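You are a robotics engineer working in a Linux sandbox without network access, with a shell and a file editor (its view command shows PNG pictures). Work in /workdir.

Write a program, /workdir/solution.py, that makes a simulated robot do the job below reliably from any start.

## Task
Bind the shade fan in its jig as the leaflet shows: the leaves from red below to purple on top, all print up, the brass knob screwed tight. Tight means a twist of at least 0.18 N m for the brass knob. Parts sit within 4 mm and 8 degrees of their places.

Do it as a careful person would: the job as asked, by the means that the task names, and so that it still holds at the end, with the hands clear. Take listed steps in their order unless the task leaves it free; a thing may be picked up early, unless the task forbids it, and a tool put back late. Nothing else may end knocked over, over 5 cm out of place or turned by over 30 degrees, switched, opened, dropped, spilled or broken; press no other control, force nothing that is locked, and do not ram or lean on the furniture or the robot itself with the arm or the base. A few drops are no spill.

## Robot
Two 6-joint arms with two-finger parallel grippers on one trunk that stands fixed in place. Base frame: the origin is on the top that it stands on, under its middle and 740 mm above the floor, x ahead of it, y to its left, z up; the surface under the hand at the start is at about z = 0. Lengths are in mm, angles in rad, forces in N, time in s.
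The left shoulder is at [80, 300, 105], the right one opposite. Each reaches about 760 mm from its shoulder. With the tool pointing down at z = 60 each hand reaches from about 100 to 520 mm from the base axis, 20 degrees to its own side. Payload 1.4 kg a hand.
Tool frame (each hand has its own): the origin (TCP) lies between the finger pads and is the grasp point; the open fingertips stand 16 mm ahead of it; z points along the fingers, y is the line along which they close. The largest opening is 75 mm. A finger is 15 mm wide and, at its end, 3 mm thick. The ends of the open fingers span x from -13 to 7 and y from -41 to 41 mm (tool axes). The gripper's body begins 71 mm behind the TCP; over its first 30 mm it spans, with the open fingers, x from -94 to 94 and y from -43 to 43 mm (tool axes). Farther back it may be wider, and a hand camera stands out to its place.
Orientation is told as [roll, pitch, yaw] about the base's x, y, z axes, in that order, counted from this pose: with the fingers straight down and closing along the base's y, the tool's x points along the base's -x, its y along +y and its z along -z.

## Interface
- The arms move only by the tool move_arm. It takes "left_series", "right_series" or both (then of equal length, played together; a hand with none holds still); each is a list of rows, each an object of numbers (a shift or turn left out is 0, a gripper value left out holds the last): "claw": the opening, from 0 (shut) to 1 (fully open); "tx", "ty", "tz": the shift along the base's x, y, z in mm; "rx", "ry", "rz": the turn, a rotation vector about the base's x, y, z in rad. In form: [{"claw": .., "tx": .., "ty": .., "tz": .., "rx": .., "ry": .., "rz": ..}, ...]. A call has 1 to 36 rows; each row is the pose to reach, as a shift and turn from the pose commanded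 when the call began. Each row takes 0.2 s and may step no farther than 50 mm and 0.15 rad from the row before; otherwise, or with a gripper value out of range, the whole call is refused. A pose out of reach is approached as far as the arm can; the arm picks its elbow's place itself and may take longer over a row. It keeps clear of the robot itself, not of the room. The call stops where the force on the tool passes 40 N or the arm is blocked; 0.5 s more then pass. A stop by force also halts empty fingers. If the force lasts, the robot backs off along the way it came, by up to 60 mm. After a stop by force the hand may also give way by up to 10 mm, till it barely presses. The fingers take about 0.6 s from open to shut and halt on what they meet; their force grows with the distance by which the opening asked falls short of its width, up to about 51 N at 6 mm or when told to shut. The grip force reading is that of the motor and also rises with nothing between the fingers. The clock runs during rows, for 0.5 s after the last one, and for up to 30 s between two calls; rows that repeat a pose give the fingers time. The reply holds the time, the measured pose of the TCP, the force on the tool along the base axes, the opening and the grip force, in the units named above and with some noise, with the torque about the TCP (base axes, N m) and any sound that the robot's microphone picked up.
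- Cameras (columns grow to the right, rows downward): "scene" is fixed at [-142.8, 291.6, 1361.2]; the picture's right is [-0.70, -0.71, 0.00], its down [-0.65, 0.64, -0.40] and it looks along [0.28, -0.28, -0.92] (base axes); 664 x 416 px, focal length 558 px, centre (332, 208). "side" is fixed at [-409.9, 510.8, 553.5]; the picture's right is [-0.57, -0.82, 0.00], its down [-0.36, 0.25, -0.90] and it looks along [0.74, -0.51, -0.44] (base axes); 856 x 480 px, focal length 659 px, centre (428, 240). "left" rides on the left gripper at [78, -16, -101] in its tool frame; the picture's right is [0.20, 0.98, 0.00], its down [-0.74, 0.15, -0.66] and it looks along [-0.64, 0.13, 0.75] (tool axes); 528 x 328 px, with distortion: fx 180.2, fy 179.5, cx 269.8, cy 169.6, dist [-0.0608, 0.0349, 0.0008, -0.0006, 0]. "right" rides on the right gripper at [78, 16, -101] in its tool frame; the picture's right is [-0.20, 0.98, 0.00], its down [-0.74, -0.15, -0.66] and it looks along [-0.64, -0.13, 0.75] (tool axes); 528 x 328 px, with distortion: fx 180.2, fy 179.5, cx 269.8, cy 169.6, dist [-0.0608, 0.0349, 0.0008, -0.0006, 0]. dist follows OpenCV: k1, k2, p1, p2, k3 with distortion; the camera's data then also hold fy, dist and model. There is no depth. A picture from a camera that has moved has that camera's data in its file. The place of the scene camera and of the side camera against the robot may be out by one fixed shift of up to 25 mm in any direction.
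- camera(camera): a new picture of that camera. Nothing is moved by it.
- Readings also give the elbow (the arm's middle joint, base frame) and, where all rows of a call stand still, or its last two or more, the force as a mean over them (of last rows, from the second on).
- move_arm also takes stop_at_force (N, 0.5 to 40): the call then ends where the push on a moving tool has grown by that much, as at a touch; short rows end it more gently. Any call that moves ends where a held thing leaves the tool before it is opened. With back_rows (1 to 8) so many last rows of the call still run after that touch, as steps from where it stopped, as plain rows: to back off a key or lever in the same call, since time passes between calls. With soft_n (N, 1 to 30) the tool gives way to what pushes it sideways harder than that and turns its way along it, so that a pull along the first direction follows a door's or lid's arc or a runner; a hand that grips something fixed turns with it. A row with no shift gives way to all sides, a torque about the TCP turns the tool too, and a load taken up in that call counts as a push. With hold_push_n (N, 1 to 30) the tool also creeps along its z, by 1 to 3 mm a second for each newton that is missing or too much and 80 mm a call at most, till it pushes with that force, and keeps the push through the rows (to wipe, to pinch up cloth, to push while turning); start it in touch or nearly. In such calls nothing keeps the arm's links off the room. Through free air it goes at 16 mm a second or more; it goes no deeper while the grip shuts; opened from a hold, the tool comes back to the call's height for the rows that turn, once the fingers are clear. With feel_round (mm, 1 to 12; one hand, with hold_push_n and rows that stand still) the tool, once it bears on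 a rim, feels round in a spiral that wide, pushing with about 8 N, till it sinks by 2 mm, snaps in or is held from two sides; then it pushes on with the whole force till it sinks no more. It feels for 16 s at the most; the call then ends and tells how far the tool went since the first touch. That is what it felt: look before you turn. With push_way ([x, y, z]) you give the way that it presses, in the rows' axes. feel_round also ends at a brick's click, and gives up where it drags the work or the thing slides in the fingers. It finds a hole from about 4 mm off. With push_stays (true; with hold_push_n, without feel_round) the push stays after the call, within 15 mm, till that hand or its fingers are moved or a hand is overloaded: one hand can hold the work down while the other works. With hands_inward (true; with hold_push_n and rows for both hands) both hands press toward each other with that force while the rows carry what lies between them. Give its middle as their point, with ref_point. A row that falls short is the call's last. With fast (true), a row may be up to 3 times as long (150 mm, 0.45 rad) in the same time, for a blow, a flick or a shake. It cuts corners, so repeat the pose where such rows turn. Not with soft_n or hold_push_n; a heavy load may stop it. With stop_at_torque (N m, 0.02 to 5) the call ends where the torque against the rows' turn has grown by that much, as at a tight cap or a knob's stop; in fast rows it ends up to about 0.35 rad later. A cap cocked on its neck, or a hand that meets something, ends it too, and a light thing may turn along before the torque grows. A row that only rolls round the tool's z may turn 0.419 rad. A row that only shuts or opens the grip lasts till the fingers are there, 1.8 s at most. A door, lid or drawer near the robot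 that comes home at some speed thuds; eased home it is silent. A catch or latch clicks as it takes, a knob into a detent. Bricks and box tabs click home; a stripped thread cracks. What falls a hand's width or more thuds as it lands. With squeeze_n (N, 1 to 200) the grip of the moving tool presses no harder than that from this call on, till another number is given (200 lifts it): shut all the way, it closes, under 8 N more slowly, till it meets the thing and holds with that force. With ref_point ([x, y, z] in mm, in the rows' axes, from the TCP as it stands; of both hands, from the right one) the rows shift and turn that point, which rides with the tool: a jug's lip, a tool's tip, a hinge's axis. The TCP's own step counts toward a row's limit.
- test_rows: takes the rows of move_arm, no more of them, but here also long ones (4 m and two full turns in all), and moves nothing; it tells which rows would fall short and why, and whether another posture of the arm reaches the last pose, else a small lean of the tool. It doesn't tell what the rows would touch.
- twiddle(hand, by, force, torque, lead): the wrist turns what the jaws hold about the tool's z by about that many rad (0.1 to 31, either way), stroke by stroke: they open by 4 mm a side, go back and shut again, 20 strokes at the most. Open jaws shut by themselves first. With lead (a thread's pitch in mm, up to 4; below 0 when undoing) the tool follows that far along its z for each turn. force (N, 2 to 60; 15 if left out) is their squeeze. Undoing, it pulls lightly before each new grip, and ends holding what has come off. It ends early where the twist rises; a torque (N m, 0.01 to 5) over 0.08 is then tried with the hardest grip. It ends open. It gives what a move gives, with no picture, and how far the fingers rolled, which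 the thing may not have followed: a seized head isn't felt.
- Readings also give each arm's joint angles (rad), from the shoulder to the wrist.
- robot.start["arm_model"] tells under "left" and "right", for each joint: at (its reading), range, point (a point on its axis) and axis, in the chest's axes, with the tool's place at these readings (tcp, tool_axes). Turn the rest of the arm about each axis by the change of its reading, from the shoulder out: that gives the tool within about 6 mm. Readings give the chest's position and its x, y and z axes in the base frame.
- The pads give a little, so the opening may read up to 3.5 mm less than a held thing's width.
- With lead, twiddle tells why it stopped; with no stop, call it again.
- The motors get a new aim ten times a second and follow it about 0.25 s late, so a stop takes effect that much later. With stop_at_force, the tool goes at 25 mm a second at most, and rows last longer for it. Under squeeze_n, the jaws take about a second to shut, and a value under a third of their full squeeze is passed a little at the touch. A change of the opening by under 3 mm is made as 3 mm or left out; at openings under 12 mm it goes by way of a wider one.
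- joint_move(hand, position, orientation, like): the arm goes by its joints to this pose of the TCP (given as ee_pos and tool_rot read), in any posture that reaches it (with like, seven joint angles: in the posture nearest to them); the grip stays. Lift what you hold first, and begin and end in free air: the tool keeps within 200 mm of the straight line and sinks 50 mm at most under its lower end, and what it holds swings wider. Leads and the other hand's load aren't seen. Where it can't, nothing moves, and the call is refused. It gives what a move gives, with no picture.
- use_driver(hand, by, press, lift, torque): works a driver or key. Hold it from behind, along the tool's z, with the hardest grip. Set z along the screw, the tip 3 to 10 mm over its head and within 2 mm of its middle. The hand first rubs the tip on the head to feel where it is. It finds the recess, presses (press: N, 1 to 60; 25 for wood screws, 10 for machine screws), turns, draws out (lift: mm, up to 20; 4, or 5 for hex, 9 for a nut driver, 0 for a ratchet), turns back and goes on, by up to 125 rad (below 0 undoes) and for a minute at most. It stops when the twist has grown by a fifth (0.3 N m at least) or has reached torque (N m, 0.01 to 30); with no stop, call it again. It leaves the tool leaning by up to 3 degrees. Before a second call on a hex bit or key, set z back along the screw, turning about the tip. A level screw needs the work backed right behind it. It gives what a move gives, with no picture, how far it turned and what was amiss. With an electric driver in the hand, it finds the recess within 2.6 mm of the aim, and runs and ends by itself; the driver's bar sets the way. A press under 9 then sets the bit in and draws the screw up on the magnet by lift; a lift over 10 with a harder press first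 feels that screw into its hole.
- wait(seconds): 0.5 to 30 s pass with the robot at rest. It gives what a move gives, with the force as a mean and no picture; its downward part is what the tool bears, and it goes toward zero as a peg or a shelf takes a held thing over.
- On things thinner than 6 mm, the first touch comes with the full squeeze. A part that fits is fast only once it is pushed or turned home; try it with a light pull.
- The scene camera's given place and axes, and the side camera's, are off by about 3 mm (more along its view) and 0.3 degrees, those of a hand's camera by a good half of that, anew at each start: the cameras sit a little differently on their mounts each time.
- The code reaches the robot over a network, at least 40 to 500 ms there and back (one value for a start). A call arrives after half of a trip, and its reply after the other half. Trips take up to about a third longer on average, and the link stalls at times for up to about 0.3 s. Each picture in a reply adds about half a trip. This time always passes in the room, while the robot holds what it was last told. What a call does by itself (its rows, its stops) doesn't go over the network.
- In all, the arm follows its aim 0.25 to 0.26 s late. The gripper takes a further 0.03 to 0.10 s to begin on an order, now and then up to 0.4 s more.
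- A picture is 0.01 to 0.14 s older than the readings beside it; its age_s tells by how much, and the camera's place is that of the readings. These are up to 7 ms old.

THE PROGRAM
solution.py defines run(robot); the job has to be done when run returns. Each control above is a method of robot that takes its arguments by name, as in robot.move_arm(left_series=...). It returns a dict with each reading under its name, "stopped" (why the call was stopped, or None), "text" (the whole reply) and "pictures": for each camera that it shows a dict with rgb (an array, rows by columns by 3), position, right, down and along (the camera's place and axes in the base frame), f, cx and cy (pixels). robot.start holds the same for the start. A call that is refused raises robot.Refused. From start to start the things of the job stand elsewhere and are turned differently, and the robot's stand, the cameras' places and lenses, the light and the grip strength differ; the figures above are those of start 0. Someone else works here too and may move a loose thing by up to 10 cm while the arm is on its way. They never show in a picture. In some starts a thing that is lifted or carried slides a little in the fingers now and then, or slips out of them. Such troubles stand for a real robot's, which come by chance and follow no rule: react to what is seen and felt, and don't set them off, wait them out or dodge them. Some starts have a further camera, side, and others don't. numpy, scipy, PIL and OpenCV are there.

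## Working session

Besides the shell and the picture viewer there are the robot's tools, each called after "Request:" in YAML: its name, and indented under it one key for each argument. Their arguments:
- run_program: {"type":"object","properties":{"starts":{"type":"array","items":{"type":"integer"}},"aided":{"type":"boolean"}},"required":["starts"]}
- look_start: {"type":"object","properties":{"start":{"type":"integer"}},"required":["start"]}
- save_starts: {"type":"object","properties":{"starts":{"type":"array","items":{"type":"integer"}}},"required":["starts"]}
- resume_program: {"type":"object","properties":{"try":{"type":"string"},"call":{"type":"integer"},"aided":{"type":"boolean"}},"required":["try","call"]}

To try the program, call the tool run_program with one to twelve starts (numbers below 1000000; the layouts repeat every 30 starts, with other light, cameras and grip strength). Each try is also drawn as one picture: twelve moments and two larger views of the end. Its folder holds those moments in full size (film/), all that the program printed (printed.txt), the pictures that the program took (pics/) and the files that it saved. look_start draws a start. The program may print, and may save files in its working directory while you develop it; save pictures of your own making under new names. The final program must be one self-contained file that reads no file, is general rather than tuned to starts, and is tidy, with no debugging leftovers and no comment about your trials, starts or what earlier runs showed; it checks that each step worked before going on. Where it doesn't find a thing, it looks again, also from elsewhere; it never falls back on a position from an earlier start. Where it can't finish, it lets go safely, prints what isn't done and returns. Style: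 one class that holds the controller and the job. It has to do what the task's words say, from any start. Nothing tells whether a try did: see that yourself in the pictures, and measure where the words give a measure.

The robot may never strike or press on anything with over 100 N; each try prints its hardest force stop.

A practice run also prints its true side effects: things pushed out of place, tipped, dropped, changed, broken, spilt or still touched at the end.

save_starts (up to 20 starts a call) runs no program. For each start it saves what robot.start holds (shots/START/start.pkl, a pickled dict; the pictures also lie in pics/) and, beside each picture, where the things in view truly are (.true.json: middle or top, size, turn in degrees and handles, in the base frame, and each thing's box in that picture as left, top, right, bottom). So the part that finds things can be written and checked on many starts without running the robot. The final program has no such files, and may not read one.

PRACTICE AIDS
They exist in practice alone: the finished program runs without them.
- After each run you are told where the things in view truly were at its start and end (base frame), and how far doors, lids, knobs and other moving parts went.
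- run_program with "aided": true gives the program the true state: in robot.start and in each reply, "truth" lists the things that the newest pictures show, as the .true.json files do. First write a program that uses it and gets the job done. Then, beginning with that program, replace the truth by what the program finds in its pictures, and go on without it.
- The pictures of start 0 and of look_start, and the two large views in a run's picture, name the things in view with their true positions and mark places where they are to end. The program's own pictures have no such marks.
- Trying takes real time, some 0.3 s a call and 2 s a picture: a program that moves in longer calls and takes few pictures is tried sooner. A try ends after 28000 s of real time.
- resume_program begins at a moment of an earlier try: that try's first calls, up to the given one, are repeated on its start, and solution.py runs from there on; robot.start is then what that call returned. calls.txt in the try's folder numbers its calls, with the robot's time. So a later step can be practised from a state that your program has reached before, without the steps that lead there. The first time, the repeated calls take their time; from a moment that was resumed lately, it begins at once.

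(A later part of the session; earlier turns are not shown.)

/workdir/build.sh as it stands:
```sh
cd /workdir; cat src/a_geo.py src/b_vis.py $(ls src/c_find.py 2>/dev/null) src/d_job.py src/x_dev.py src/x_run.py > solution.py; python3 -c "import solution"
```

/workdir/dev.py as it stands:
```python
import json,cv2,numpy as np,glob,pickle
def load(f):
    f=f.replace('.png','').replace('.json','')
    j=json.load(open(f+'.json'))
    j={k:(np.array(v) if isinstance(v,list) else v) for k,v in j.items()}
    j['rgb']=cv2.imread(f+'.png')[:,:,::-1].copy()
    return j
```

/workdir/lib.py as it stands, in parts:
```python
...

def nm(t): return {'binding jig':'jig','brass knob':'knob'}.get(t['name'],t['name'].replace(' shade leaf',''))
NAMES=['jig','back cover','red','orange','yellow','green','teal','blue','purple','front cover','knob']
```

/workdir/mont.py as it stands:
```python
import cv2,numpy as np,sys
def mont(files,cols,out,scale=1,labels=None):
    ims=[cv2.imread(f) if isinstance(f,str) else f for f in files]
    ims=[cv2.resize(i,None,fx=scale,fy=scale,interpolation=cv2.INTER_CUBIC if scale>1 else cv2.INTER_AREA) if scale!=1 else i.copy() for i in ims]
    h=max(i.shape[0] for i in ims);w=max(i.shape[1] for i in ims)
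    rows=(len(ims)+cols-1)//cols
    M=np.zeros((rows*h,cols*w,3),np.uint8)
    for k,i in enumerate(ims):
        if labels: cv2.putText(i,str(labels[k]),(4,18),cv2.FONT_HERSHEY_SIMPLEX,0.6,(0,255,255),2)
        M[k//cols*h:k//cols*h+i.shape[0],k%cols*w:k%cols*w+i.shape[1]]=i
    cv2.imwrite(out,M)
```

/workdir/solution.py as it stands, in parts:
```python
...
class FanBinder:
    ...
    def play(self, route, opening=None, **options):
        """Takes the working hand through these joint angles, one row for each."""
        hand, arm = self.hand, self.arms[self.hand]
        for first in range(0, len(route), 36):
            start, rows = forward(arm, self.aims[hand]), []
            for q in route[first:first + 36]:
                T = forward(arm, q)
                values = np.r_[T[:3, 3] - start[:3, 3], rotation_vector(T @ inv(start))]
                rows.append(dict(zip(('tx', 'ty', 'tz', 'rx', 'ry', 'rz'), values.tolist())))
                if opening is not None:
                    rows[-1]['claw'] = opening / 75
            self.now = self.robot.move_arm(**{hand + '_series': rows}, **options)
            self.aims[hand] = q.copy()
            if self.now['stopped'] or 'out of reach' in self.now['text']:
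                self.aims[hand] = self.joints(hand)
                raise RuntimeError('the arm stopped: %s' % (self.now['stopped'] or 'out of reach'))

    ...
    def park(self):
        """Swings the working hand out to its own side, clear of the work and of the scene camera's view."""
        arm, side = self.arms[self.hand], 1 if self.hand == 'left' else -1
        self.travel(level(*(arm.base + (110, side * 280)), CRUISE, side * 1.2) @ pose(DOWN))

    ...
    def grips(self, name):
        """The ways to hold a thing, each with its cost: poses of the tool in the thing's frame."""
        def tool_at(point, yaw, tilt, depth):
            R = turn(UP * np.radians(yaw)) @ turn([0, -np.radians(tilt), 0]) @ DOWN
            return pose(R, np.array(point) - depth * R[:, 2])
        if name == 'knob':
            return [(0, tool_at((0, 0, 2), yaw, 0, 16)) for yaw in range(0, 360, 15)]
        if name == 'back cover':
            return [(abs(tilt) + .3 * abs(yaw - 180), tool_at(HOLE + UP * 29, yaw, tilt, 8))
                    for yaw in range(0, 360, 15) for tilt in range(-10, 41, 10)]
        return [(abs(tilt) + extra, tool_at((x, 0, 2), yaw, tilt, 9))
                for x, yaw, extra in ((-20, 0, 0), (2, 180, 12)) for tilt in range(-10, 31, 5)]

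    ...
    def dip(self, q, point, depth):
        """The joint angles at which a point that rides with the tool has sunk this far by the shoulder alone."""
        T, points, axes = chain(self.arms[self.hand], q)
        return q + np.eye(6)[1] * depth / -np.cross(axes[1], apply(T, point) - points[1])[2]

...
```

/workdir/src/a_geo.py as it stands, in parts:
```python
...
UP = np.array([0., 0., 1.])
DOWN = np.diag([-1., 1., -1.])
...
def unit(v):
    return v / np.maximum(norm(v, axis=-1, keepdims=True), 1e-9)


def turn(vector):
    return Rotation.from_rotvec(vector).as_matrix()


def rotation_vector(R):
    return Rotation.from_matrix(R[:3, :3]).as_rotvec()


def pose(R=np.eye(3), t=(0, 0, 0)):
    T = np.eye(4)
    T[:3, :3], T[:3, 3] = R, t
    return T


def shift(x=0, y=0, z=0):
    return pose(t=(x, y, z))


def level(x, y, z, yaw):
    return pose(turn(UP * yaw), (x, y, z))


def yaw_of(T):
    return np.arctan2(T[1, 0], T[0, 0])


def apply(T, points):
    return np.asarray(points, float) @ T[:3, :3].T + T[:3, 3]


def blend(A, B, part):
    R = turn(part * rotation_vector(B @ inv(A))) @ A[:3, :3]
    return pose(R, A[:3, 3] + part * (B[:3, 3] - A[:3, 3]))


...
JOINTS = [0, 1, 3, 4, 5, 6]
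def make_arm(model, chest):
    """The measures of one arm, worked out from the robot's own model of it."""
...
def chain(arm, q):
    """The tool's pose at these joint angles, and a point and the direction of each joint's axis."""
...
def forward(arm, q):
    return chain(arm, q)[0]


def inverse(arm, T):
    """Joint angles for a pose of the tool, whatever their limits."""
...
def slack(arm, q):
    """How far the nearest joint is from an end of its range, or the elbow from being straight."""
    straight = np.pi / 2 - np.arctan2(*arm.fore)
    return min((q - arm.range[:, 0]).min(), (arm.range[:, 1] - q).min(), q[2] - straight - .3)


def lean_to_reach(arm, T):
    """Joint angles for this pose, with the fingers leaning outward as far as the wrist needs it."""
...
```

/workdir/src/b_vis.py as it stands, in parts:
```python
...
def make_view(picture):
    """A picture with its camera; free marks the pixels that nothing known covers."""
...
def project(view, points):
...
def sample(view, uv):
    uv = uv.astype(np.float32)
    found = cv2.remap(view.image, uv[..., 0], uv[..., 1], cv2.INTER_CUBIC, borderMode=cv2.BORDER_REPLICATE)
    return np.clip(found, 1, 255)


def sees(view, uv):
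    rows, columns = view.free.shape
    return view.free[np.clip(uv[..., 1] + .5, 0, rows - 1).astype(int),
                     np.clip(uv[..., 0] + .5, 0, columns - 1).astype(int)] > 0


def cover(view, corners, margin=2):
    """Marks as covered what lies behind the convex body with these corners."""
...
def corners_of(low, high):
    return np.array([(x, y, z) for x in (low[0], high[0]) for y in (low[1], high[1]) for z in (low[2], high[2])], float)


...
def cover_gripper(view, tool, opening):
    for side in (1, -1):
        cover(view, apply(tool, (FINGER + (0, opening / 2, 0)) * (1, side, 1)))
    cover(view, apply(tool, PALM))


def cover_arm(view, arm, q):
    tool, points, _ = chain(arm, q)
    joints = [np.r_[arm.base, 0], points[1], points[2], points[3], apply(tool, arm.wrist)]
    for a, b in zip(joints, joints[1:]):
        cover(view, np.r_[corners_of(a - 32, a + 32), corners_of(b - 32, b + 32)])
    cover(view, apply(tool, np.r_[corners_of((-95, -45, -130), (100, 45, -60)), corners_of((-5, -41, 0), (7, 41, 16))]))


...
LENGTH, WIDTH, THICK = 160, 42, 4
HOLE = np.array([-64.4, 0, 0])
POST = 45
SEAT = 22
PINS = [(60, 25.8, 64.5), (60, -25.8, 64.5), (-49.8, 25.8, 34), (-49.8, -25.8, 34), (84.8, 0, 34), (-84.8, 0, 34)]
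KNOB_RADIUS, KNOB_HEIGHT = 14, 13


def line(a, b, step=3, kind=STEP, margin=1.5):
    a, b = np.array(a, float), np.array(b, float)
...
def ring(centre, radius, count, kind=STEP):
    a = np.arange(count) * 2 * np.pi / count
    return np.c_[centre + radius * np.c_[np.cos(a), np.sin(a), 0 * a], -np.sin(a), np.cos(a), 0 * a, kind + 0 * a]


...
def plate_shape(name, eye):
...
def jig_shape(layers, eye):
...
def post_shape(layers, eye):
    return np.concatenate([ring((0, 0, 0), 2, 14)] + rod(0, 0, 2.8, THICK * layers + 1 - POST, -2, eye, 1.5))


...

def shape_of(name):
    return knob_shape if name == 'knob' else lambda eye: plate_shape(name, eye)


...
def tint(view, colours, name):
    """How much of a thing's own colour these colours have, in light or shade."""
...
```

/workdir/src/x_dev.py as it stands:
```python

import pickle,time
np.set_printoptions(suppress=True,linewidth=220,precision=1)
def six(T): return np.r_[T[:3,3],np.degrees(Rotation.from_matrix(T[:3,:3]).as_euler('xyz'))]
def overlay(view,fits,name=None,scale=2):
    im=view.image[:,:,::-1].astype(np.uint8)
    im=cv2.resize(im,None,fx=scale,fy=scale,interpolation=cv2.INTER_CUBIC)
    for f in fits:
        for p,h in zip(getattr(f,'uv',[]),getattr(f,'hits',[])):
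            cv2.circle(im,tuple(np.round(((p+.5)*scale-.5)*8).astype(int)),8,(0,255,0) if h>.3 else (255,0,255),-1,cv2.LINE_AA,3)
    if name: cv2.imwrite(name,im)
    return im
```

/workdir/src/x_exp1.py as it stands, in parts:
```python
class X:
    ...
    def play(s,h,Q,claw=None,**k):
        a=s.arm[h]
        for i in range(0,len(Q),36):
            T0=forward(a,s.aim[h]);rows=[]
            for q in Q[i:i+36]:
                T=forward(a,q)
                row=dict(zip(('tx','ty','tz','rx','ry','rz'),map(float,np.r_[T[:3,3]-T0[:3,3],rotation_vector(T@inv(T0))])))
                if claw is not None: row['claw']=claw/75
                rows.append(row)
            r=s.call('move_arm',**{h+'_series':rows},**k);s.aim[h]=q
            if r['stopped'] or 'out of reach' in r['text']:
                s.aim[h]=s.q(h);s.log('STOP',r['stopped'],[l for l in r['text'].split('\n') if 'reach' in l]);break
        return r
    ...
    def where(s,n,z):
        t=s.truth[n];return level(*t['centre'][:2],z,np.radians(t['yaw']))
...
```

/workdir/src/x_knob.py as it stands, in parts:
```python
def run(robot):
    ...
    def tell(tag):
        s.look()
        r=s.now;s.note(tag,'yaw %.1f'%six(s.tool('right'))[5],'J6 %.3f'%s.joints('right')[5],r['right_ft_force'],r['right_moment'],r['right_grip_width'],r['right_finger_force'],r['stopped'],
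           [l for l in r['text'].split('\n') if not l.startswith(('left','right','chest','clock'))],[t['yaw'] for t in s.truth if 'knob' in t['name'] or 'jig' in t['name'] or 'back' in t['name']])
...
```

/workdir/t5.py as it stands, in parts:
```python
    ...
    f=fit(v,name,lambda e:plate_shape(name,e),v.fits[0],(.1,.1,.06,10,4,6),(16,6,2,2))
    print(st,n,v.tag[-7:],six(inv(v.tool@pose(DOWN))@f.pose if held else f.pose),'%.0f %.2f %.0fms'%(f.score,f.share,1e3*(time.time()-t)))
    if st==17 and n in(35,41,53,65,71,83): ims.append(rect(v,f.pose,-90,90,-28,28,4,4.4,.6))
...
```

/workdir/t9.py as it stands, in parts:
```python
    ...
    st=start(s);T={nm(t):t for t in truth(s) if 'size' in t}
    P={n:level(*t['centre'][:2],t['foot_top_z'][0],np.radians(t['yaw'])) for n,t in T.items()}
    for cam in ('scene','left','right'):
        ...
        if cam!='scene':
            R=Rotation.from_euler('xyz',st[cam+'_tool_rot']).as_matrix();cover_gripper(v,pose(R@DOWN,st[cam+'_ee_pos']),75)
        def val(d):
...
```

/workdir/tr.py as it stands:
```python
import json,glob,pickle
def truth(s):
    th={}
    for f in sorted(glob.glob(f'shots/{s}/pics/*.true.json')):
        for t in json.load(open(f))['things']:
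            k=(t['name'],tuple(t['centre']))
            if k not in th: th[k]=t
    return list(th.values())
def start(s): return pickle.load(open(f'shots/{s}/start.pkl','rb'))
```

```bash
cd /workdir && cat > src/c_find.py <<'EOF'


# ---------------------------------------------------------------- searching a picture

CELL = 4
FAINTEST = {'orange': .2, 'yellow': .13, 'jig': .04, 'back cover': 0, 'front cover': -.2, 'knob': .05}


def plan_view(view, low, high, z):
    """The picture as a map of the level plane at this height: its colours, and which cells are seen."""
    x, y = np.meshgrid(np.arange(low[0], high[0], CELL), np.arange(low[1], high[1], CELL), indexing='ij')
    points = np.stack([x, y, z + 0 * x], -1)
    uv = project(view, points)
    ahead = unit(points - view.pose[:3, 3]) @ view.pose[:3, 2] > .4
    return sample(view, uv), sees(view, uv) & ahead


def patch(x0, x1, y0, y1, across=2):
    along = round((x1 - x0) / 14) + 1
    return np.array([(x, y) for x in np.linspace(x0, x1, along) for y in np.linspace(y0, y1, across)])


def zones_of(name):
    """Where a thing shows its own colour, where that has ended, and where it bears white marks."""
    if name == 'knob':
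        circle = ring(np.zeros(3), 1, 16)[:, :2]
        return np.split(8 * circle, 2), np.split(23 * circle, 8), []
    x, y = (107, 42) if name == 'jig' else (LENGTH / 2, WIDTH / 2)
    around = [patch(10 - x, x - 10, side, side, 1) for side in (y + 8, -y - 8)]
    around += [patch(end, end, 10 - y, y - 10, 3) for end in (x + 8, -x - 8)]
    if name == 'front cover':
        return ([patch(-52, -34, -12, 12, 3), patch(-74, -74, -12, 12), patch(72, 72, -12, 12, 3)], around,
                [patch(start, start + 16, -8, 8, 4) for start in (-16, 10, 36)])
    if name in ('jig', 'back cover'):
        return [patch(x * a, x * b, 10 - y, y - 10, 3) for a, b in ((-.9, -.4), (-.25, .25), (.4, .9))], around, []
    return ([patch(-72, -57, -13, 13), patch(-16, 20, -12, 12), patch(36, 72, -12, 12)], around,
            2 * [patch(-42, -33, -12, 12, 3)])


def candidates(view, name, low, high, z, count=4):
    """The level poses on this plane at which the picture looks most like the thing, each with a score up to 1."""
    pad = 32
    colours, seen = plan_view(view, np.array(low) - CELL * pad, np.array(high) + CELL * pad, z)
    own, white = tint(view, colours, name), tint(view, colours, 'back cover')
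    light = np.log(((colours + 12) / view.grey).mean(2))
    if name == 'knob':
        own = own.clip(0) + .6 * light.clip(0)
    grain = np.sqrt(cv2.blur((light - cv2.blur(light, (3, 3))) ** 2, (2, 2)).clip(0))
    layers = np.float32([own, white, light, grain, np.ones_like(own)] * seen[None])
    rows, columns = np.array(own.shape) - 2 * pad
    inside, around, marks = zones_of(name)
    best, best_yaw = np.zeros((2, rows, columns), np.float32)
    for yaw in np.radians(np.arange(0, 1 if name == 'knob' else 360 if marks else 180, 5)):
        def means(zone):
            cells = np.round(zone @ turn(UP * yaw)[:2, :2].T / CELL).astype(int) + pad
            total = sum(layers[:, i:i + rows, j:j + columns] for i, j in cells)
            share = np.where(total[4] > .4 * len(cells), total[4], np.nan)
            return SimpleNamespace(**dict(zip(('own', 'white', 'light', 'grain'), total[:4] / share)))

        parts, borders, prints = ([means(zone) for zone in zones] for zones in (inside, around, marks))
        body = np.fmax(parts[0].own, parts[-1].own)
        cues = [(part.own - FAINTEST.get(name, .08)) / .15 for part in parts]
        cues += [(body - border.own) / .17 for border in borders]
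        if name == 'front cover':
            cues += [np.minimum((mark.grain - parts[0].grain) / .1, (mark.white + .2) / .15) for mark in prints]
            cues += [np.minimum((mark.light - parts[0].light) / .3, (mark.light + .3) / .3) for mark in prints]
        else:
            cues += [np.minimum(mark.white - parts[0].white, mark.white + .25) / .2 for mark in prints]
        if name == 'knob':
            cues += 2 * [1.3 - np.ptp([border.white for border in borders], axis=0) / .2]
        cues = np.nan_to_num(cues, nan=.25)
        score = np.exp(2 * np.log(cues.clip(.03, 1) + .02 * cues.clip(0, 3)).mean(0))
        best_yaw[score > best] = yaw
        best = np.maximum(best, score)
    found = []
    for _ in range(count):
        i, j = np.unravel_index(best.argmax(), best.shape)
        top = {'knob': KNOB_HEIGHT, 'jig': 12}.get(name, THICK)
        found.append((best[i, j], level(low[0] + CELL * i, low[1] + CELL * j, z - top, best_yaw[i, j])))
        cv2.circle(best, (int(j), int(i)), 10, 0, -1)
    return found
EOF
cat > t10.py <<'EOF'
from lib import *
from tr import *
import sys
OFF=pickle.load(open('off.pkl','rb'))
t0=time.time()
for s in map(int,sys.argv[1:]):
    st=start(s);T={nm(t):t for t in truth(s) if 'size' in t}
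    v=make_view(st['pictures']['scene'])
    for h in('left','right'): cover_arm(v,make_arm(st['arm_model'][h],np.array(st['chest position'])),np.array(st[h+'_joint angles'])[JOINTS])
    cover(v,corners_of((-45,-45,0),(45,45,700)))
    out=[]
    for n in NAMES[2:9]:
        cover(v,apply(level(*(T[n]['centre'][:2]+OFF[s][:2]),14,np.radians(T[n]['yaw'])),corners_of((-80,-21,0),(80,21,4))),1)
    for n in ('front cover','jig','back cover','knob'):
        c=candidates(v,n,(0,-700),(520,700),14)
        p=np.array(T[n]['centre'][:2])+OFF[s][:2];vis=sees(v,project(v,apply(level(*p,14,np.radians(T[n]['yaw'])),[(x*(n!='knob'),y,0) for x in range(-80,81,10) for y in(-20,20)]))).mean()
        rank=[i for i,(sc,P) in enumerate(c) if norm(P[:2,3]-p)<25]
        if rank:
            e=(np.degrees(yaw_of(c[rank[0]][1]))-T[n]['yaw']+180)%360-180
            if n in('jig','back cover'): e=(e+90)%180-90
            if n=='knob': e=0
        other=max(sc for i,(sc,P) in enumerate(c) if i not in rank)
        if vis>.9 and (not rank or abs(e)>10 or c[rank[0]][0]<other+.1): out.append('%s %s other %.2f@%s'%(n,'%.2f e%d'%(c[rank[0]][0],e) if rank else 'NONE',other,[P for i,(sc,P) in enumerate(c) if i not in rank][0][:2,3]))
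    if out: print(s,out,flush=True)
print(time.time()-t0)
EOF
(python3 t10.py $(seq 0 14) > o1.txt &  python3 t10.py $(seq 15 29) > o2.txt; wait); cat o1.txt o2.txt
```

```text
7 ['jig 0.95 e0 other 0.99@[ 516. -520.]']
9 ['jig 0.86 e14 other 0.69@[328. 584.]']
37.33334732055664
16 ['jig 0.71 e-4 other 0.72@[272. 104.]']
17 ['front cover 0.74 e-6 other 0.94@[184.  80.]']
19 ['knob 0.66 e0 other 0.57@[ 236. -172.]']
25 ['front cover 1.03 e3 other 1.02@[260. -56.]', 'back cover 0.88 e-11 other 0.71@[ 460. -140.]']
34.75814938545227
```

```bash
cd /workdir && cp src/d_job.py src/old_d_job.txt && cat >> src/c_find.py <<'EOF'


def has_colour(view, name, T):
    """Whether the thing at this pose shows its own colour."""
    zone = np.concatenate(zones_of(name)[0])
    uv = project(view, apply(T, np.c_[zone, np.full(len(zone), TOPS.get(name, THICK))]))
    uv = uv[sees(view, uv)]
    if len(uv) < 3:
        return False
    colours = sample(view, uv[None])[0]
    own = tint(view, colours, name)
    if name == 'knob':
        own = np.maximum(own, tint(view, colours, 'back cover'))
    return np.percentile(own, 70) > (-.15 if 'cover' in name else .06)


def is_good(view, name, found):
    return found.share > .55 and found.score > (15 if name == 'knob' else 40) and has_colour(view, name, found.pose)


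def recognise(view, name, shape, guess, reach=130):
    """Searches the picture round a guess for a thing, however it lies; gives its pose or None."""
    def starts():
        yield guess
        for z in (14, 42, 68)[:1 if name == 'jig' else 3]:
            for score, T in candidates(view, name, guess[:2, 3] - reach, guess[:2, 3] + reach, z, 2):
                if score > .12:
                    yield T

    ends = [level(0, 0, 0, yaw) for yaw in ((0, np.pi) if name in ('jig', 'back cover') else (0,))]
    leans = [(.25, 0), (-.25, 0), (.5, 0), (-.5, 0), (0, .2), (0, -.2)] if name in PLATES else []
    best = None
    for T in starts():
        for roll, pitch in [(0, 0)] + leans:
            for end in ends:
                start = T @ end @ pose(turn([roll, pitch, 0]))
                found = fit(view, name, shape, start, (.08, .07, .08, 9, 9, 8), (16, 6, 2, 2))
                found = fit(view, name, shape, found.pose, (.08, .05, .04, 4, 4, 4), (6, 2, 2))
                if is_good(view, name, found) and -12 < found.pose[2, 3] < 80 and (not best or found.score > best.score):
                    best = found
            if best and best.share > .78:
                return best.pose
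        if best and best.share > .65:
            break
    return best and best.pose


def occupied(view, low, high):
    """A map of where something other than the bare table shows, and of where the picture shows anything."""
    colours, seen = plan_view(view, low, high, 0)
    colours = (colours + 12) / view.grey
    light = np.log(colours.mean(2))
    hue = cv2.blur(colours / colours.mean(2, keepdims=True), (2, 2))
    busy = (np.ptp(hue, axis=2) > .14) | (abs(light - cv2.medianBlur(np.float32(light), 5)) > .12)
    busy |= np.hypot(*np.gradient(light)) > .07
    disc = cv2.getStructuringElement(cv2.MORPH_ELLIPSE, (11, 11))
    return cv2.morphologyEx(np.uint8(busy & seen), cv2.MORPH_CLOSE, disc) > 0, seen
EOF
python3 - <<'EOF'
s=open('/workdir/src/c_find.py').read()
s=s.replace("""        top = {'knob': KNOB_HEIGHT, 'jig': 12}.get(name, THICK)
        found.append((best[i, j], level(low[0] + CELL * i, low[1] + CELL * j, z - top, best_yaw[i, j])))""","""        place = level(low[0] + CELL * i, low[1] + CELL * j, z - TOPS.get(name, THICK), best_yaw[i, j])
        found.append((best[i, j], place))""")
s=s.replace("""        return [patch(x * a, x * b, 10 - y, y - 10, 3) for a, b in ((-.9, -.4), (-.25, .25), (.4, .9))], around, []""","""        return [patch(x * a, x * b, 9 - y, y - 9) for a, b in ((-.9, -.4), (-.25, .25), (.4, .9))], around, []""")
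open('/workdir/src/c_find.py','w').write(s)
s=open('/workdir/src/b_vis.py').read()
s=s.replace("""KNOB_RADIUS, KNOB_HEIGHT = 14, 13
""","""KNOB_RADIUS, KNOB_HEIGHT = 14, 13
PLATES = ['back cover', 'red', 'orange', 'yellow', 'green', 'teal', 'blue', 'purple', 'front cover']
TOPS = {'knob': KNOB_HEIGHT, 'jig': 12}
""")
s=s.replace("""def shape_of(name):
    return knob_shape if name == 'knob' else lambda eye: plate_shape(name, eye)
""","""def shape_of(name, layers=0):
    if name == 'jig':
        return lambda eye: jig_shape(layers, eye)
    return knob_shape if name == 'knob' else lambda eye: plate_shape(name, eye)


def seen_from(frame, shape):
    \"\"\"The same shape, told in another frame.\"\"\"
    def moved(eye):
        edges = shape(apply(frame, eye))
        return np.c_[apply(inv(frame), edges[:, :3]), edges[:, 3:6] @ frame[:3, :3], edges[:, 6]]
    return moved


def blocks_of(name, layers=0):
    \"\"\"The thing as upright blocks, its main body first: middle, half length, half width and height.\"\"\"
    if name == 'knob':
        return [(0, 0, KNOB_RADIUS, KNOB_RADIUS, KNOB_HEIGHT)]
    if name == 'jig':
        return ([(0, 0, 107.6, 42.5, TOPS['jig']), (0, 0, LENGTH / 2, WIDTH / 2, SEAT + THICK * layers)]
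                + [(x, y, 4, 4, top) for x, y, top in PINS + [(HOLE[0], 0, SEAT + POST)]])
    return [(0, 0, LENGTH / 2, WIDTH / 2, THICK)] + [(HOLE[0], 0, 3, 3, POST)] * (name == 'back cover')


def body_of(name):
    _, _, x, y, top = blocks_of(name)[0]
    return corners_of((-x, -y, 0), (x, y, top))
""")
open('/workdir/src/b_vis.py','w').write(s)
EOF
cat > src/d_job.py <<'EOF'


# ---------------------------------------------------------------- ways to hold the things

TIPS = np.array([(7, 0, 16), (-5, 0, 16)], float)


def hand_points(opening):
    """Points on the outside of the hand; all but the fingertips carry a margin."""
    back = [(-14, 9), (-24, -2), (-34, -13), (-45, -22), (-58, -30), (-72, -38), (-97, -44)]
    finger = [(x, y, 16) for x in (7, 1, -5) for y in (0, 4)] + [(x, y, z) for x, z in back for y in (0, 9)]
    finger += [(9, 8, 0), (9, 14, -20), (9, 20, -40), (-20, 16, -30), (-40, 20, -50)]
    body = [(x, y, z) for x, z in ((-97, -60), (-97, -100), (0, -62), (45, -62), (100, -80), (105, -130)) for y in (0, 43)]
    half = np.r_[np.array(finger, float) + (0, opening / 2, 0), body]
    return np.r_[half, half * (1, -1, 1)]


def grip_at(point, yaw, tilt, depth):
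    R = turn(UP * np.radians(yaw)) @ turn([0, -np.radians(tilt), 0]) @ DOWN
    return pose(R, np.array(point) - depth * R[:, 2])


def grips_of(name):
    """The ways to hold a thing, each with its cost: poses of the tool in the thing's frame."""
    if name == 'knob':
        return [(2 * tilt, grip_at((0, 0, 6), yaw, tilt, 10)) for yaw in range(0, 360, 15) for tilt in (0, 10, 20)]
    if name == 'back cover':
        return [(abs(tilt) + .3 * abs(yaw - 180), grip_at(HOLE + UP * 29, yaw, tilt, 8))
                for yaw in range(0, 360, 15) for tilt in range(-10, 41, 10)]
    return [(abs(tilt) + cost, grip_at((x, 0, 2), yaw, tilt, 9))
            for x, yaw, cost in ((-20, 0, 0), (2, 180, 12), (20, 0, 30), (-25, 180, 30), (30, 180, 30))
            for tilt in range(-10, 36, 5)]


def suits_jig(name, grip):
    """Whether fingers that hold the thing like this stay clear of the jig's pins."""
    x = apply(grip, TIPS.mean(0))[0]
    return name in ('knob', 'back cover') or (-34 < x < -5 if grip[0, 0] < 0 else -16 < x < 22)


def width_of(name):
    return {'knob': 2 * KNOB_RADIUS, 'back cover': 6}.get(name, WIDTH)


# ---------------------------------------------------------------- the job

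HANDS = ('left', 'right')
STICTION = np.array([6, 11, -10, 7, 7, 8]) * 1e-3
CRUISE = 135
AREA = np.array([(-20, -720), (520, 720)])
MAP = np.array([(-80, -800), (760, 800)])
ROUGH = (.05, .05, .08, 10, 10, 7), (18, 6, 2, 2)
NEAR = (.025, .025, .03, 5, 5, 3), (10, 4, 2, 2)
STEADY = (.004, .004, .008, 1.5, 1.5, .7), (5, 2, 2)
NUDGES = [(0, 0), (0, 0), (1.6, 0), (-1.6, 0), (0, 1.6), (0, -1.6), (3, 0), (-3, 0)]
TWIST = .36


class FanBinder:
    def __init__(self, robot):
        self.robot, self.now = robot, robot.start
        chest = np.array(robot.start['chest position'])
        self.arms = {hand: make_arm(robot.start['arm_model'][hand], chest) for hand in HANDS}
        self.aims = {hand: self.joints(hand) for hand in HANDS}
        self.mounts = {hand: inv(self.tool(hand)) @ make_view(robot.start['pictures'][hand]).pose for hand in HANDS}
        self.hand = HANDS[0]
        self.parked = set()
        self.places = {}
        self.scene_shift = np.eye(4)
        self.bare = self.clutter = None
        self.layers = 0
        self.post = HOLE + UP * (SEAT + POST)
        self.load = self.held = None
        self.tried = []
        self.bias = np.eye(4)

    # ------------------------------------------------------------ moving

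    @property
    def arm(self):
        return self.arms[self.hand]

    def joints(self, hand):
        return np.array(self.now[hand + '_joint angles'])[JOINTS]

    def tool(self, hand):
        R = Rotation.from_euler('xyz', self.now[hand + '_tool_rot']).as_matrix()
        return pose(R @ DOWN, self.now[hand + '_ee_pos'])

    def opening(self):
        return self.now[self.hand + '_grip_width']

    def series(self, route, opening=None):
        start, rows = forward(self.arm, self.aims[self.hand]), []
        for q in route:
            T = forward(self.arm, q)
            values = np.r_[T[:3, 3] - start[:3, 3], rotation_vector(T @ inv(start))]
            rows.append(dict(zip(('tx', 'ty', 'tz', 'rx', 'ry', 'rz'), values.tolist())))
            if opening is not None:
                rows[-1]['claw'] = opening / 75
        return {self.hand + '_series': rows}

    def play(self, route, opening=None, **options):
        """Takes the working hand through these joint angles, one row for each."""
        self.parked.discard(self.hand)
        for first in range(0, len(route), 36):
            part = route[first:first + 36]
            self.now = self.robot.move_arm(**self.series(part, opening), **options)
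            self.aims[self.hand] = part[-1].copy()
            if self.now['stopped'] or 'out of reach' in self.now['text']:
                self.aims[self.hand] = self.joints(self.hand)
                raise RuntimeError('the arm stopped: %s' % (self.now['stopped'] or 'out of reach'))

    def move(self, marks, pace=25, settle=False, **options):
        """Moves through these joint angles; to settle, it ends with a dying shake that frees the sticking joints."""
        route, before = [], self.aims[self.hand]
        for q in marks:
            for count in range(1, 200):
                part = [before + (q - before) * i / count for i in range(count + 1)]
                poses = [forward(self.arm, p) for p in part]
                if all(norm(A[:3, 3] - B[:3, 3]) < pace and norm(rotation_vector(A @ inv(B))) < .14
                       for A, B in zip(poses, poses[1:])):
                    break
            route, before = route + part[1:], q
        if settle:
            route += [before + STICTION * size for size in (2.6, -2.4, 2.1, -1.9, 1.7, -1.4, 1.2, -1, 0)]
        self.play(route, **options)
        if settle:
            off = self.joints(self.hand) - self.aims[self.hand]
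            self.aims[self.hand] += off - .6 * np.clip(off, -.006, .006)

    def go(self, *poses, **options):
        self.move([lean_to_reach(self.arm, T) for T in poses], **options)

    def grip(self, opening, **options):
        self.play([self.aims[self.hand]] * 2, opening, **options)

    def dipped(self, q, depth, point=(0, 0, 0)):
        """The joint angles at which a point that rides with the tool has sunk this far by the shoulder alone."""
        T, points, axes = chain(self.arm, q)
        return q + np.eye(6)[1] * depth / -np.cross(axes[1], apply(T, point) - points[1])[2]

    def poise(self, T, height, point=(0, 0, 0), **options):
        """Settles where a dip by this height leads to the pose."""
        self.move([self.dipped(lean_to_reach(self.arm, T), -height, point)], pace=12, settle=True, **options)

    def dip(self, depth, point=(0, 0, 0)):
        """Sinks by the shoulder alone, so that the other joints stay where they have settled."""
        q = self.aims[self.hand].copy()
        q[1] = self.joints(self.hand)[1] + STICTION[1]
        self.move([self.dipped(q, depth, point)], pace=3)

    def aloft(self, T):
        """Joint angles above this pose at which the hand and its load pass over the work and round the trunk."""
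        load = apply(inv(self.held), body_of(self.load)) if self.load else TIPS
        T = shift(z=max(0, CRUISE - T[2, 3])) @ T
        for _ in range(8):
            q = lean_to_reach(self.arm, T)
            points = apply(forward(self.arm, q), load)
            low, near = 86 - points[:, 2].min(), 65 - norm(points[:, :2], axis=1).min()
            if max(low, near) < 1:
                break
            T = shift(*unit(T[:2, 3]) * max(near, 0), max(low, 0)) @ T
        return q

    def way(self, start, end):
        """Joint angles from above one pose to above another, as straight as the arm's own base allows."""
        ends = [self.aloft(start), self.aloft(end)]
        a, b = (forward(self.arm, q)[:3, 3] - np.r_[self.arm.base, 0] for q in ends)
        angles = np.arctan2([a[1], b[1]], [a[0], b[0]])
        least = min(norm(a[:2]), norm(b[:2]), 240)
        count = int(max(norm(b - a) / 42, abs(ends[1] - ends[0]).sum() / .25)) + 1
        marks = []
        for part in np.arange(1, count) / count:
            point, angle = a + part * (b - a), angles[0] + part * (angles[1] - angles[0])
            point[:2] = self.arm.base + max(norm(point[:2]), least) * np.array([np.cos(angle), np.sin(angle)])
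            marks.append(self.aloft(pose(forward(self.arm, ends[0] + part * (ends[1] - ends[0]))[:3, :3], point)))
        return [ends[0]] + marks + [ends[1]]

    def rise(self):
        T = forward(self.arm, self.aims[self.hand])
        marks = [lean_to_reach(self.arm, shift(z=z) @ T) for z in (12, 28, 50) if T[2, 3] + z < CRUISE - 10]
        self.move(marks + [self.aloft(T)])

    def travel(self, T, **options):
        if forward(self.arm, self.aims[self.hand])[2, 3] < CRUISE - 30:
            self.rise()
        self.move(self.way(forward(self.arm, self.aims[self.hand]), T), pace=46, **options)

    def passes(self, *poses):
        """Asks the robot whether the hand can visit these poses, each from above, without meeting the robot itself."""
        route, before = [], forward(self.arm, self.aims[self.hand])
        for T in poses:
            marks = self.way(before, T)
            route += marks[:-1:len(marks) // 6 + 1] + [marks[-1], lean_to_reach(self.arm, T)]
            before = T
        return not self.robot.test_rows(**self.series(route)).get(self.hand + ' hand would fall short')

    def park(self):
        """Swings the working hand out to its own side, clear of the work and of the scene camera's view."""
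        side = 1 if self.hand == 'left' else -1
        if self.hand not in self.parked:
            self.travel(level(*(self.arm.base + (-30, side * 260)), CRUISE, side * 1.7) @ pose(DOWN))
            self.parked.add(self.hand)

    def use(self, hand):
        self.hand = HANDS[1 - HANDS.index(hand)]
        self.park()
        self.hand = hand

    # ------------------------------------------------------------ looking

    def look(self):
        view = make_view(self.robot.camera(camera=self.hand)['pictures'][self.hand])
        view.tool = view.pose @ inv(self.mounts[self.hand])
        cover_gripper(view, view.tool, self.opening())
        return view

    def overview(self):
        view = make_view(self.robot.camera(camera='scene')['pictures']['scene'])
        view.pose = self.scene_shift @ view.pose
        cover(view, corners_of((-30, -30, 0), (30, 30, 800)))
        for hand in HANDS:
            cover_arm(view, self.arms[hand], self.joints(hand))
        return view

    def spot(self, view, name):
        """Where the scene camera may show a thing; the less striking ones are sought apart from the known ones."""
        view = SimpleNamespace(**{**vars(view), 'free': view.free.copy()})
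        for other, T in self.places.items():
            if other != name and name not in PLATES[1:-1]:
                cover(view, apply(T, body_of(other)), 1)
        return candidates(view, name, *AREA, 14)

    def explore(self):
        """Maps the table with the scene camera, and sets that camera right by the jig."""
        for self.hand in HANDS:
            self.park()
        view = self.overview()
        for name in PLATES[1:-1] + ['jig', 'front cover', 'back cover', 'knob']:
            score, T = self.spot(view, name)[0]
            if score > .4:
                self.places[name] = T
        rough = self.places.get('jig')
        self.locate('jig')
        if rough is not None and norm(self.places['jig'][:2, 3] - rough[:2, 3]) < 40:
            self.scene_shift = shift(*(self.places['jig'] - rough)[:2, 3])
            self.places = {name: T if name == 'jig' else self.scene_shift @ T for name, T in self.places.items()}
            view.pose = self.scene_shift @ view.pose
        busy, seen = occupied(view, *MAP)
        self.bare, strange = seen & ~busy, np.uint8(busy)
        for name, T in self.places.items():
            outline = apply(T, body_of(name) + 14 * np.sign(body_of(name)))[:, :2]
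            cv2.fillConvexPoly(strange, cv2.convexHull(np.int32((outline - MAP[0]) / CELL)[:, ::-1].copy()), 0)
        self.clutter = 1.4 * CELL * (cv2.distanceTransform(strange, cv2.DIST_L2, 3) - 1).clip(0)

    def hover(self, point):
        """Brings a hand's camera over this point, if any can get there."""
        options = []
        for hand, arm in self.arms.items():
            out = point[:2] - arm.base
            radius = min(norm(out), 135 + .6 * norm(out))
            for roll in np.arange(-3, 4) * .6 if norm(out) < 620 else []:
                T = level(*(arm.base + radius * unit(out)), CRUISE, np.arctan2(out[1], out[0]) + roll) @ pose(DOWN)
                T = T @ shift(x=-10)
                options.append((radius / 10 + 4 * abs(roll) + self.crowding(T, 75) + 5 * (hand != self.hand), hand, T))
        for _, hand, T in sorted(options, key=lambda option: option[0])[:8]:
            self.use(hand)
            if self.passes(T):
                self.travel(T, opening=75)
                return True
        return False

    def guesses(self, name):
        """Places to look for a thing: where it was, where the scene camera hints at it, then everywhere."""
        if name in self.places:
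            yield self.places[name]
        self.park()
        yield from (T for score, T in self.spot(self.overview(), name) if score > .2)
        middle = self.places['jig'][:2, 3] if 'jig' in self.places else (250, 0)
        spots = [(x, y) for x in (110, 260, 410) for y in range(-630, 631, 180) if abs(abs(y) - 300) > 100 or x > 150]
        yield from (shift(*spot) for spot in sorted(spots, key=lambda spot: norm(np.subtract(spot, middle))))

    def locate(self, name):
        """Finds a thing with a hand's camera, looking from right above it."""
        for guess in self.guesses(name):
            for _ in range(3):
                if not self.hover(guess[:3, 3]):
                    break
                T = recognise(self.look(), name, shape_of(name, self.layers), guess)
                if T is None:
                    break
                if norm((T - guess)[:2, 3]) < 50:
                    self.places[name] = T
                    return
                guess = T
        raise LookupError('the %s is nowhere to be seen' % name)

    def refind(self, view, name, doubt):
        """Brings the place of a thing up to date from this picture."""
        found = fit(view, name, shape_of(name, self.layers), self.places[name], *doubt)
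        if found.share < .5:
            raise RuntimeError('the %s is not where it was' % name)
        self.places[name] = found.pose
        return found.pose

    def find_load(self, view):
        """Finds how the hand holds its load now, and marks what the load hides."""
        if abs(self.opening() - width_of(self.load) + 1) > 2.6:
            raise RuntimeError('the %s is not in the fingers' % self.load)
        shape, best = seen_from(self.held, shape_of(self.load)), None
        spread = (.03, .05, .05, 2, 2.5, 2.5) if self.load == 'back cover' else (.03, .05, .025, 4, 2.5, 3)
        pivot = shift(z=9)
        for pitch, slide in [(0, 0)] + [(p, s) for p in (0, .15, -.15, .3, -.3, .5, -.5) for s in (0, 12, -12)][1:]:
            guess = view.tool @ pivot @ pose(turn([0, pitch, 0]), (slide, 0, 0)) @ inv(pivot)
            found = fit(view, self.load, shape, guess, spread, (14, 5, 2, 2))
            if best is None or found.score > best.score:
                best = found
            if best.share > .68:
                break
        if best.share < .45:
            raise RuntimeError('the %s lies askew in the fingers' % self.load)
        T = best.pose @ inv(self.held)
        self.held = inv(T) @ view.tool
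        cover(view, apply(T, body_of(self.load)))
        return T

    def watch(self):
        """The load's pose in the jig's frame."""
        view = self.look()
        T = self.find_load(view)
        return inv(self.refind(view, 'jig', STEADY)) @ T

    # ------------------------------------------------------------ planning

    def crowding(self, T, opening):
        """The cost of a pose of the hand near the trunk or an arm's base."""
        points = apply(T, hand_points(opening))
        gaps = [norm(points[:, :2] - centre, axis=1).min() for centre in [(0, 0)] + [arm.base for arm in self.arms.values()]]
        return 2 * max(0, 90 - min(gaps))

    def strain(self, hand, T, opening=50):
        room = slack(self.arms[hand], inverse(self.arms[hand], T))
        return 3 / room + self.crowding(T, opening) if room > .07 else np.inf

    def heights(self, points, but):
        """How high things stand under these points; what is unknown is taken to rise steeply from its outline."""
        cells = np.clip(np.round((points[:, :2] - MAP[0]) / CELL), 0, np.array(self.clutter.shape) - 1).astype(int)
        tops = self.clutter[cells[:, 0], cells[:, 1]]
        for name, T in self.places.items():
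            x, y, _ = apply(inv(level(*T[:3, 3], yaw_of(T))), points).T
            for x0, y0, length, width, top in blocks_of(name, self.layers) if name != but else []:
                tops = np.maximum(tops, (T[2, 3] + top) * ((abs(x - x0) < length + 3) & (abs(y - y0) < width + 3)))
        return tops

    def hindrance(self, name, hand, T):
        """The cost of taking or leaving a thing with the tool at this pose."""
        cost = self.strain(hand, T)
        if cost < np.inf:
            points = apply(T, hand_points(width_of(name) + 18))
            cost += 4 * np.maximum(self.heights(points, name) - points[:, 2].clip(0), 0).max()
        return cost

    def on_post(self, z, yaw):
        return level(self.post[0], self.post[1], z, yaw)

    def sweep(self, hand, grip):
        """The yaws in the jig, in clockwise order, through which this hand can turn the knob in one stroke."""
        yaws, best, run = -np.arange(0, 4 * np.pi, .14), [], []
        for yaw in yaws:
            T = self.places['jig'] @ self.on_post(SEAT + POST, yaw) @ grip
            run = run + [yaw] if self.strain(hand, T) < 45 else []
            best = max(best, run, key=len)
        return best[max(0, len(best) - 21) // 2:][:21]

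    def goal(self, name, hand, grip):
        """Where a thing is in the jig's frame as it meets the tip of the post, or None if it can't get there."""
        if name == 'knob':
            yaws = self.sweep(hand, grip)
            return self.on_post(self.post[2], yaws[0]) if len(yaws) > 4 else None
        if name == 'back cover':
            return shift(z=self.post[2])
        return self.on_post(self.post[2], np.arctan2(-self.post[1], PINS[0][0] - self.post[0])) @ pose(t=-HOLE)

    def placing(self, name, hand, grip):
        """The cost of bringing a thing, held like this, into the jig."""
        if name == 'knob':
            count = len(self.sweep(hand, grip))
            return 3 * (21 - count) if count > 4 else np.inf
        if not suits_jig(name, grip):
            return np.inf
        return max(self.strain(hand, self.places['jig'] @ shift(z=z) @ grip) for z in (SEAT + THICK * self.layers, 73))

    def plan(self, name):
        """Chooses a hand and a grip, and tells whether they serve all the way into the jig."""
        options, costs = [], {}
        for hand in HANDS:
            for cost, grip in grips_of(name):
                T = self.places[name] @ grip
                cost += self.hindrance(name, hand, T) + 5 * (hand != self.hand)
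                cost += sum(25 for other, U in self.tried if other == hand and norm((T - U)[:3] * (60, 60, 60, 1)) < 20)
                if cost < np.inf:
                    key = hand, round(grip[2, 0], 2) if name == 'knob' else len(options)
                    if key not in costs:
                        costs[key] = self.placing(name, hand, grip)
                    options += [(cost + costs[key], hand, grip, True), (cost + 200, hand, grip, False)]
        for cost, hand, grip, direct in sorted(options, key=lambda option: option[0])[:40]:
            if cost < np.inf:
                self.use(hand)
                poses = [self.places[name] @ grip]
                if direct:
                    poses.append(self.places['jig'] @ self.goal(name, hand, grip) @ grip)
                if self.passes(*poses):
                    return grip, direct
        raise LookupError('the %s is out of reach' % name)

    def resting_places(self):
        """Places to put the load down, best first: where it came from, then bare spots of the table."""
        name, origin, jig = self.load, self.places[self.load], self.places['jig']
        busy, seen = occupied(self.overview(), *MAP)
        room = cv2.distanceTransform(np.uint8(self.bare & ~(busy & seen)), cv2.DIST_L2, 3) * CELL
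        spine = [(x, 0, 0) for x in ((0,) if name == 'knob' else np.linspace(-62, 62, 7))]
        places = []
        for x in range(100, 440, 20):
            for y in range(-640, 641, 20):
                for yaw in np.radians(np.arange(0, 360, 15)):
                    T = level(x, y, 0, yaw)
                    cells = np.round((apply(T, spine)[:, :2] - MAP[0]) / CELL).astype(int)
                    gap = room[cells[:, 0], cells[:, 1]].min()
                    if gap > 32:
                        places.append((norm(T[:2, 3] - jig[:2, 3]) / 20 + 3 * max(0, 52 - gap), T))
        if origin[2, 2] > .997 and origin[2, 3] < 21 and norm((origin - jig)[:2, 3]) > 90:
            places.append((-20, origin))
        onward = [(cost + self.placing(name, hand, grip), hand, grip) for hand in HANDS
                  for cost, grip in grips_of(name) if abs(grip[2, 0]) < (.1 if name in ('knob', 'back cover') else .3)]
        onward = [option for option in onward if option[0] < np.inf]
        ranked = []
        for cost, T in sorted(places, key=lambda place: place[0]):
            if len(ranked) > 8 and cost > ranked[8][0] - 10:
                break
            cost += self.hindrance(name, self.hand, T @ self.held)
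            if cost < np.inf:
                cost += min([300] + [more + self.strain(hand, T @ grip) for more, hand, grip in onward])
                ranked = sorted(ranked + [(cost, T)], key=lambda place: place[0])
        return [T for _, T in ranked[:12]]

    # ------------------------------------------------------------ taking and leaving

    def overhang(self, grip):
        """How far the fingertips stand out below a thing that is held like this."""
        return max(0, -apply(grip, TIPS)[:, 2].min())

    def take(self, name, grip):
        self.tried.append((self.hand, self.places[name] @ grip))
        opening = max(34, width_of(name) + 18)
        self.travel(self.places[name] @ grip, opening=75)
        T = self.refind(self.look(), name, ROUGH)
        self.go(shift(z=35) @ T @ grip, opening=opening)
        T = self.refind(self.look(), name, NEAR)
        on_table = T[2, 3] < 8 and name != 'back cover'
        self.poise(shift(z=self.overhang(grip) * on_table) @ T @ grip, 7)
        self.dip(10 if on_table else 7)
        held = inv(T) @ self.tool(self.hand)
        held[:3, 3] -= held[:3, 1] * (held[:3, 1] @ (held[:3, 3] - grip[:3, 3]))
        self.grip(0, squeeze_n=35)
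        if abs(self.opening() - width_of(name) + 1) > 2.6:
            raise RuntimeError('the fingers missed the %s' % name)
        self.load, self.held = name, held
        self.rise()
        self.find_load(self.look())

    def let_go(self):
        self.grip(max(34, width_of(self.load) + 18))
        self.load = self.held = None
        self.rise()

    def put_down(self):
        """Leaves the load where it can be taken anew."""
        for T in self.resting_places():
            on_table = T[2, 3] < 8
            if self.passes(T @ self.held):
                self.travel(T @ self.held)
                self.find_load(self.look())
                self.go(shift(z=25) @ T @ self.held)
                self.go(shift(z=self.overhang(self.held) * on_table - 2) @ T @ self.held, pace=5)
                self.places[self.load] = T
                return self.let_go()
        raise LookupError('there is no room to put the %s down' % self.load)

    # ------------------------------------------------------------ working in the jig

    def survey(self, name, grip):
        """With the empty hand: finds the post, and the jig as it shows from where this thing will go on."""
        seat = shift(z=8) @ self.goal(name, self.hand, grip) @ grip
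        self.travel(self.places['jig'] @ seat, opening=75)
        self.refind(self.look(), 'jig', ROUGH)
        if self.layers:
            aside = shift(*(self.post - apply(seat, (30, 0, 12)))[:2], 8) @ seat
            if self.strain(self.hand, self.places['jig'] @ aside) < 45:
                self.go(self.places['jig'] @ aside)
            view = self.look()
            jig = self.refind(view, 'jig', NEAR)
            tip = fit(view, 'post', lambda eye: post_shape(self.layers, eye), jig @ pose(t=self.post),
                      (.005, .005, .001, 1, 1, .1), (3, 2, 2))
            if tip.share > .5:
                self.post[:2] += .8 * (apply(inv(jig), tip.pose[:3, 3]) - self.post)[:2]
        self.go(self.places['jig'] @ seat)
        self.refind(self.look(), 'jig', NEAR)

    def approach(self):
        """Brings the load over the jig."""
        goal = self.goal(self.load, self.hand, self.held)
        self.travel(self.places['jig'] @ goal @ self.held)
        self.find_load(self.look())
        self.go(self.places['jig'] @ shift(z=14) @ goal @ self.held)
        self.watch()
        return goal

    def check_reach(self):
        if self.placing(self.load, self.hand, self.held) == np.inf:
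            raise RuntimeError('the %s has shifted too far in the fingers' % self.load)

    def seat_cover(self):
        """Lowers the back cover between the jig's pins."""
        self.approach()
        marks = np.array([(-64, 0, 0), (60, 0, 0)])
        for height in (72, 42):
            for _ in range(6):
                self.check_reach()
                self.go(self.places['jig'] @ shift(z=height) @ self.held, pace=12, settle=True)
                if abs(apply(self.watch(), marks) - marks)[:, :2].max() < 1.4:
                    break
        self.go(self.places['jig'] @ shift(z=SEAT - 3) @ self.held, pace=6)

    def align(self, goal, hole):
        """Settles with the load's hole where a dip brings it onto the post; gives its height above the post."""
        target = apply(goal, hole)
        for attempt in range(10):
            self.check_reach()
            point = apply(inv(self.held), hole)
            self.poise(self.places['jig'] @ goal @ self.held, 5, point)
            seen = self.watch()
            off, q = apply(seen, hole) - target, self.joints(self.hand)
            before, after = (apply(inv(self.places['jig']) @ forward(self.arm, p), point)
                             for p in (q, self.dipped(q, off[2] + .5, point)))
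            miss = norm((off + after - before)[:2])
            swing = abs(apply(seen, (PINS[0][0], 0, 0))[1]) if self.load != 'knob' else 0
            if miss < .6 + .06 * attempt and swing < 1.6 + .06 * attempt and 1.5 < off[2] < 9:
                break
        return off[2]

    def thread(self):
        """Brings the load's hole onto the post, and tries again a little to the side where it stays on the tip."""
        hole, sunk, push = (np.zeros(3), 1, 5) if self.load == 'knob' else (HOLE, 3, 7)
        goal = self.approach()
        for nudge in NUDGES:
            height = self.align(shift(*nudge) @ goal, hole)
            self.dip(height + push, apply(inv(self.held), hole))
            if apply(self.watch(), hole)[2] < self.post[2] - sunk:
                return goal
            self.go(shift(z=push + 5) @ forward(self.arm, self.aims[self.hand]), pace=6)
            self.watch()
        raise RuntimeError('the %s does not go onto the post' % self.load)

    def lay_plate(self):
        """Threads a leaf or the front cover and lowers it onto the stack."""
        goal = self.thread()
        low = SEAT + THICK * self.layers + self.overhang(self.held) + 1 - self.post[2]
        if low < -10:
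            start = self.joints(self.hand)
            q = lean_to_reach(self.arm, self.places['jig'] @ shift(z=low) @ goal @ self.held)
            self.move([q + np.clip(3 * (q - start), -abs(STICTION), abs(STICTION))], pace=5)

    def check_plate(self, name, above):
        """Makes sure that this plate lies flat in its place on the stack."""
        place = shift(z=SEAT + THICK * self.layers)
        for height in (12, 40):
            self.go(self.places['jig'] @ shift(z=height) @ above, opening=75)
            view = self.look()
            self.layers += 1
            try:
                jig = self.refind(view, 'jig', NEAR)
            finally:
                self.layers -= 1
            found = fit(view, name, shape_of(name), jig @ place, (.04, .03, .02, 2.5, 2, 2.5), (8, 3, 2, 2))
            self.places[name] = found.pose
            off = apply(inv(jig) @ found.pose, body_of(name)) - apply(place, body_of(name))
            if is_good(view, name, found) and abs(off).max() < 3.5:
                return
        raise RuntimeError('the %s does not lie right' % name)

    def stroke(self, ends, yaws, z, grip):
        """Joint angles that turn the knob through these yaws; ends: how the jig shows from the first and the last."""
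        return [lean_to_reach(self.arm, blend(*ends, part) @ self.on_post(z, yaw) @ grip)
                for part, yaw in zip(np.linspace(0, 1, len(yaws)), yaws)]

    def start_knob(self):
        """Sets the knob on the post and gives it its first turn."""
        tips = apply(self.held, TIPS)[:, 2].min()
        self.bias = shift(0, np.clip(apply(inv(self.held), (0, 0, 6))[1], -3.5, 3.5), np.clip(tips, -3, 3))
        self.thread()
        jig, yaws = self.places['jig'], self.sweep(self.hand, self.held)
        self.move(self.stroke((jig, jig), yaws, self.post[2] - 4.5, self.held))
        view = self.look()
        knob = self.find_load(view)
        off = apply(inv(self.refind(view, 'jig', ROUGH)), knob[:3, 3]) - self.post
        if norm(off[:2]) > 3 or off[2] > -.5:
            raise RuntimeError('the knob has not caught the thread')
        self.grip(50)
        self.places['knob'], self.load, self.held = knob, None, None

    def knob_height(self, view, doubt):
        """How far the knob stands above the front cover."""
        jig = self.refind(view, 'jig', doubt)
        found = fit(view, 'knob', knob_shape, jig @ self.on_post(62, 0), (.01, .01, .001, 1, 1, 3), (6, 2, 2))
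        self.places['knob'] = found.pose
        x, y, z = apply(inv(jig), found.pose[:3, 3])
        if not is_good(view, 'knob', found) or norm((x, y) - self.post[:2]) > 3:
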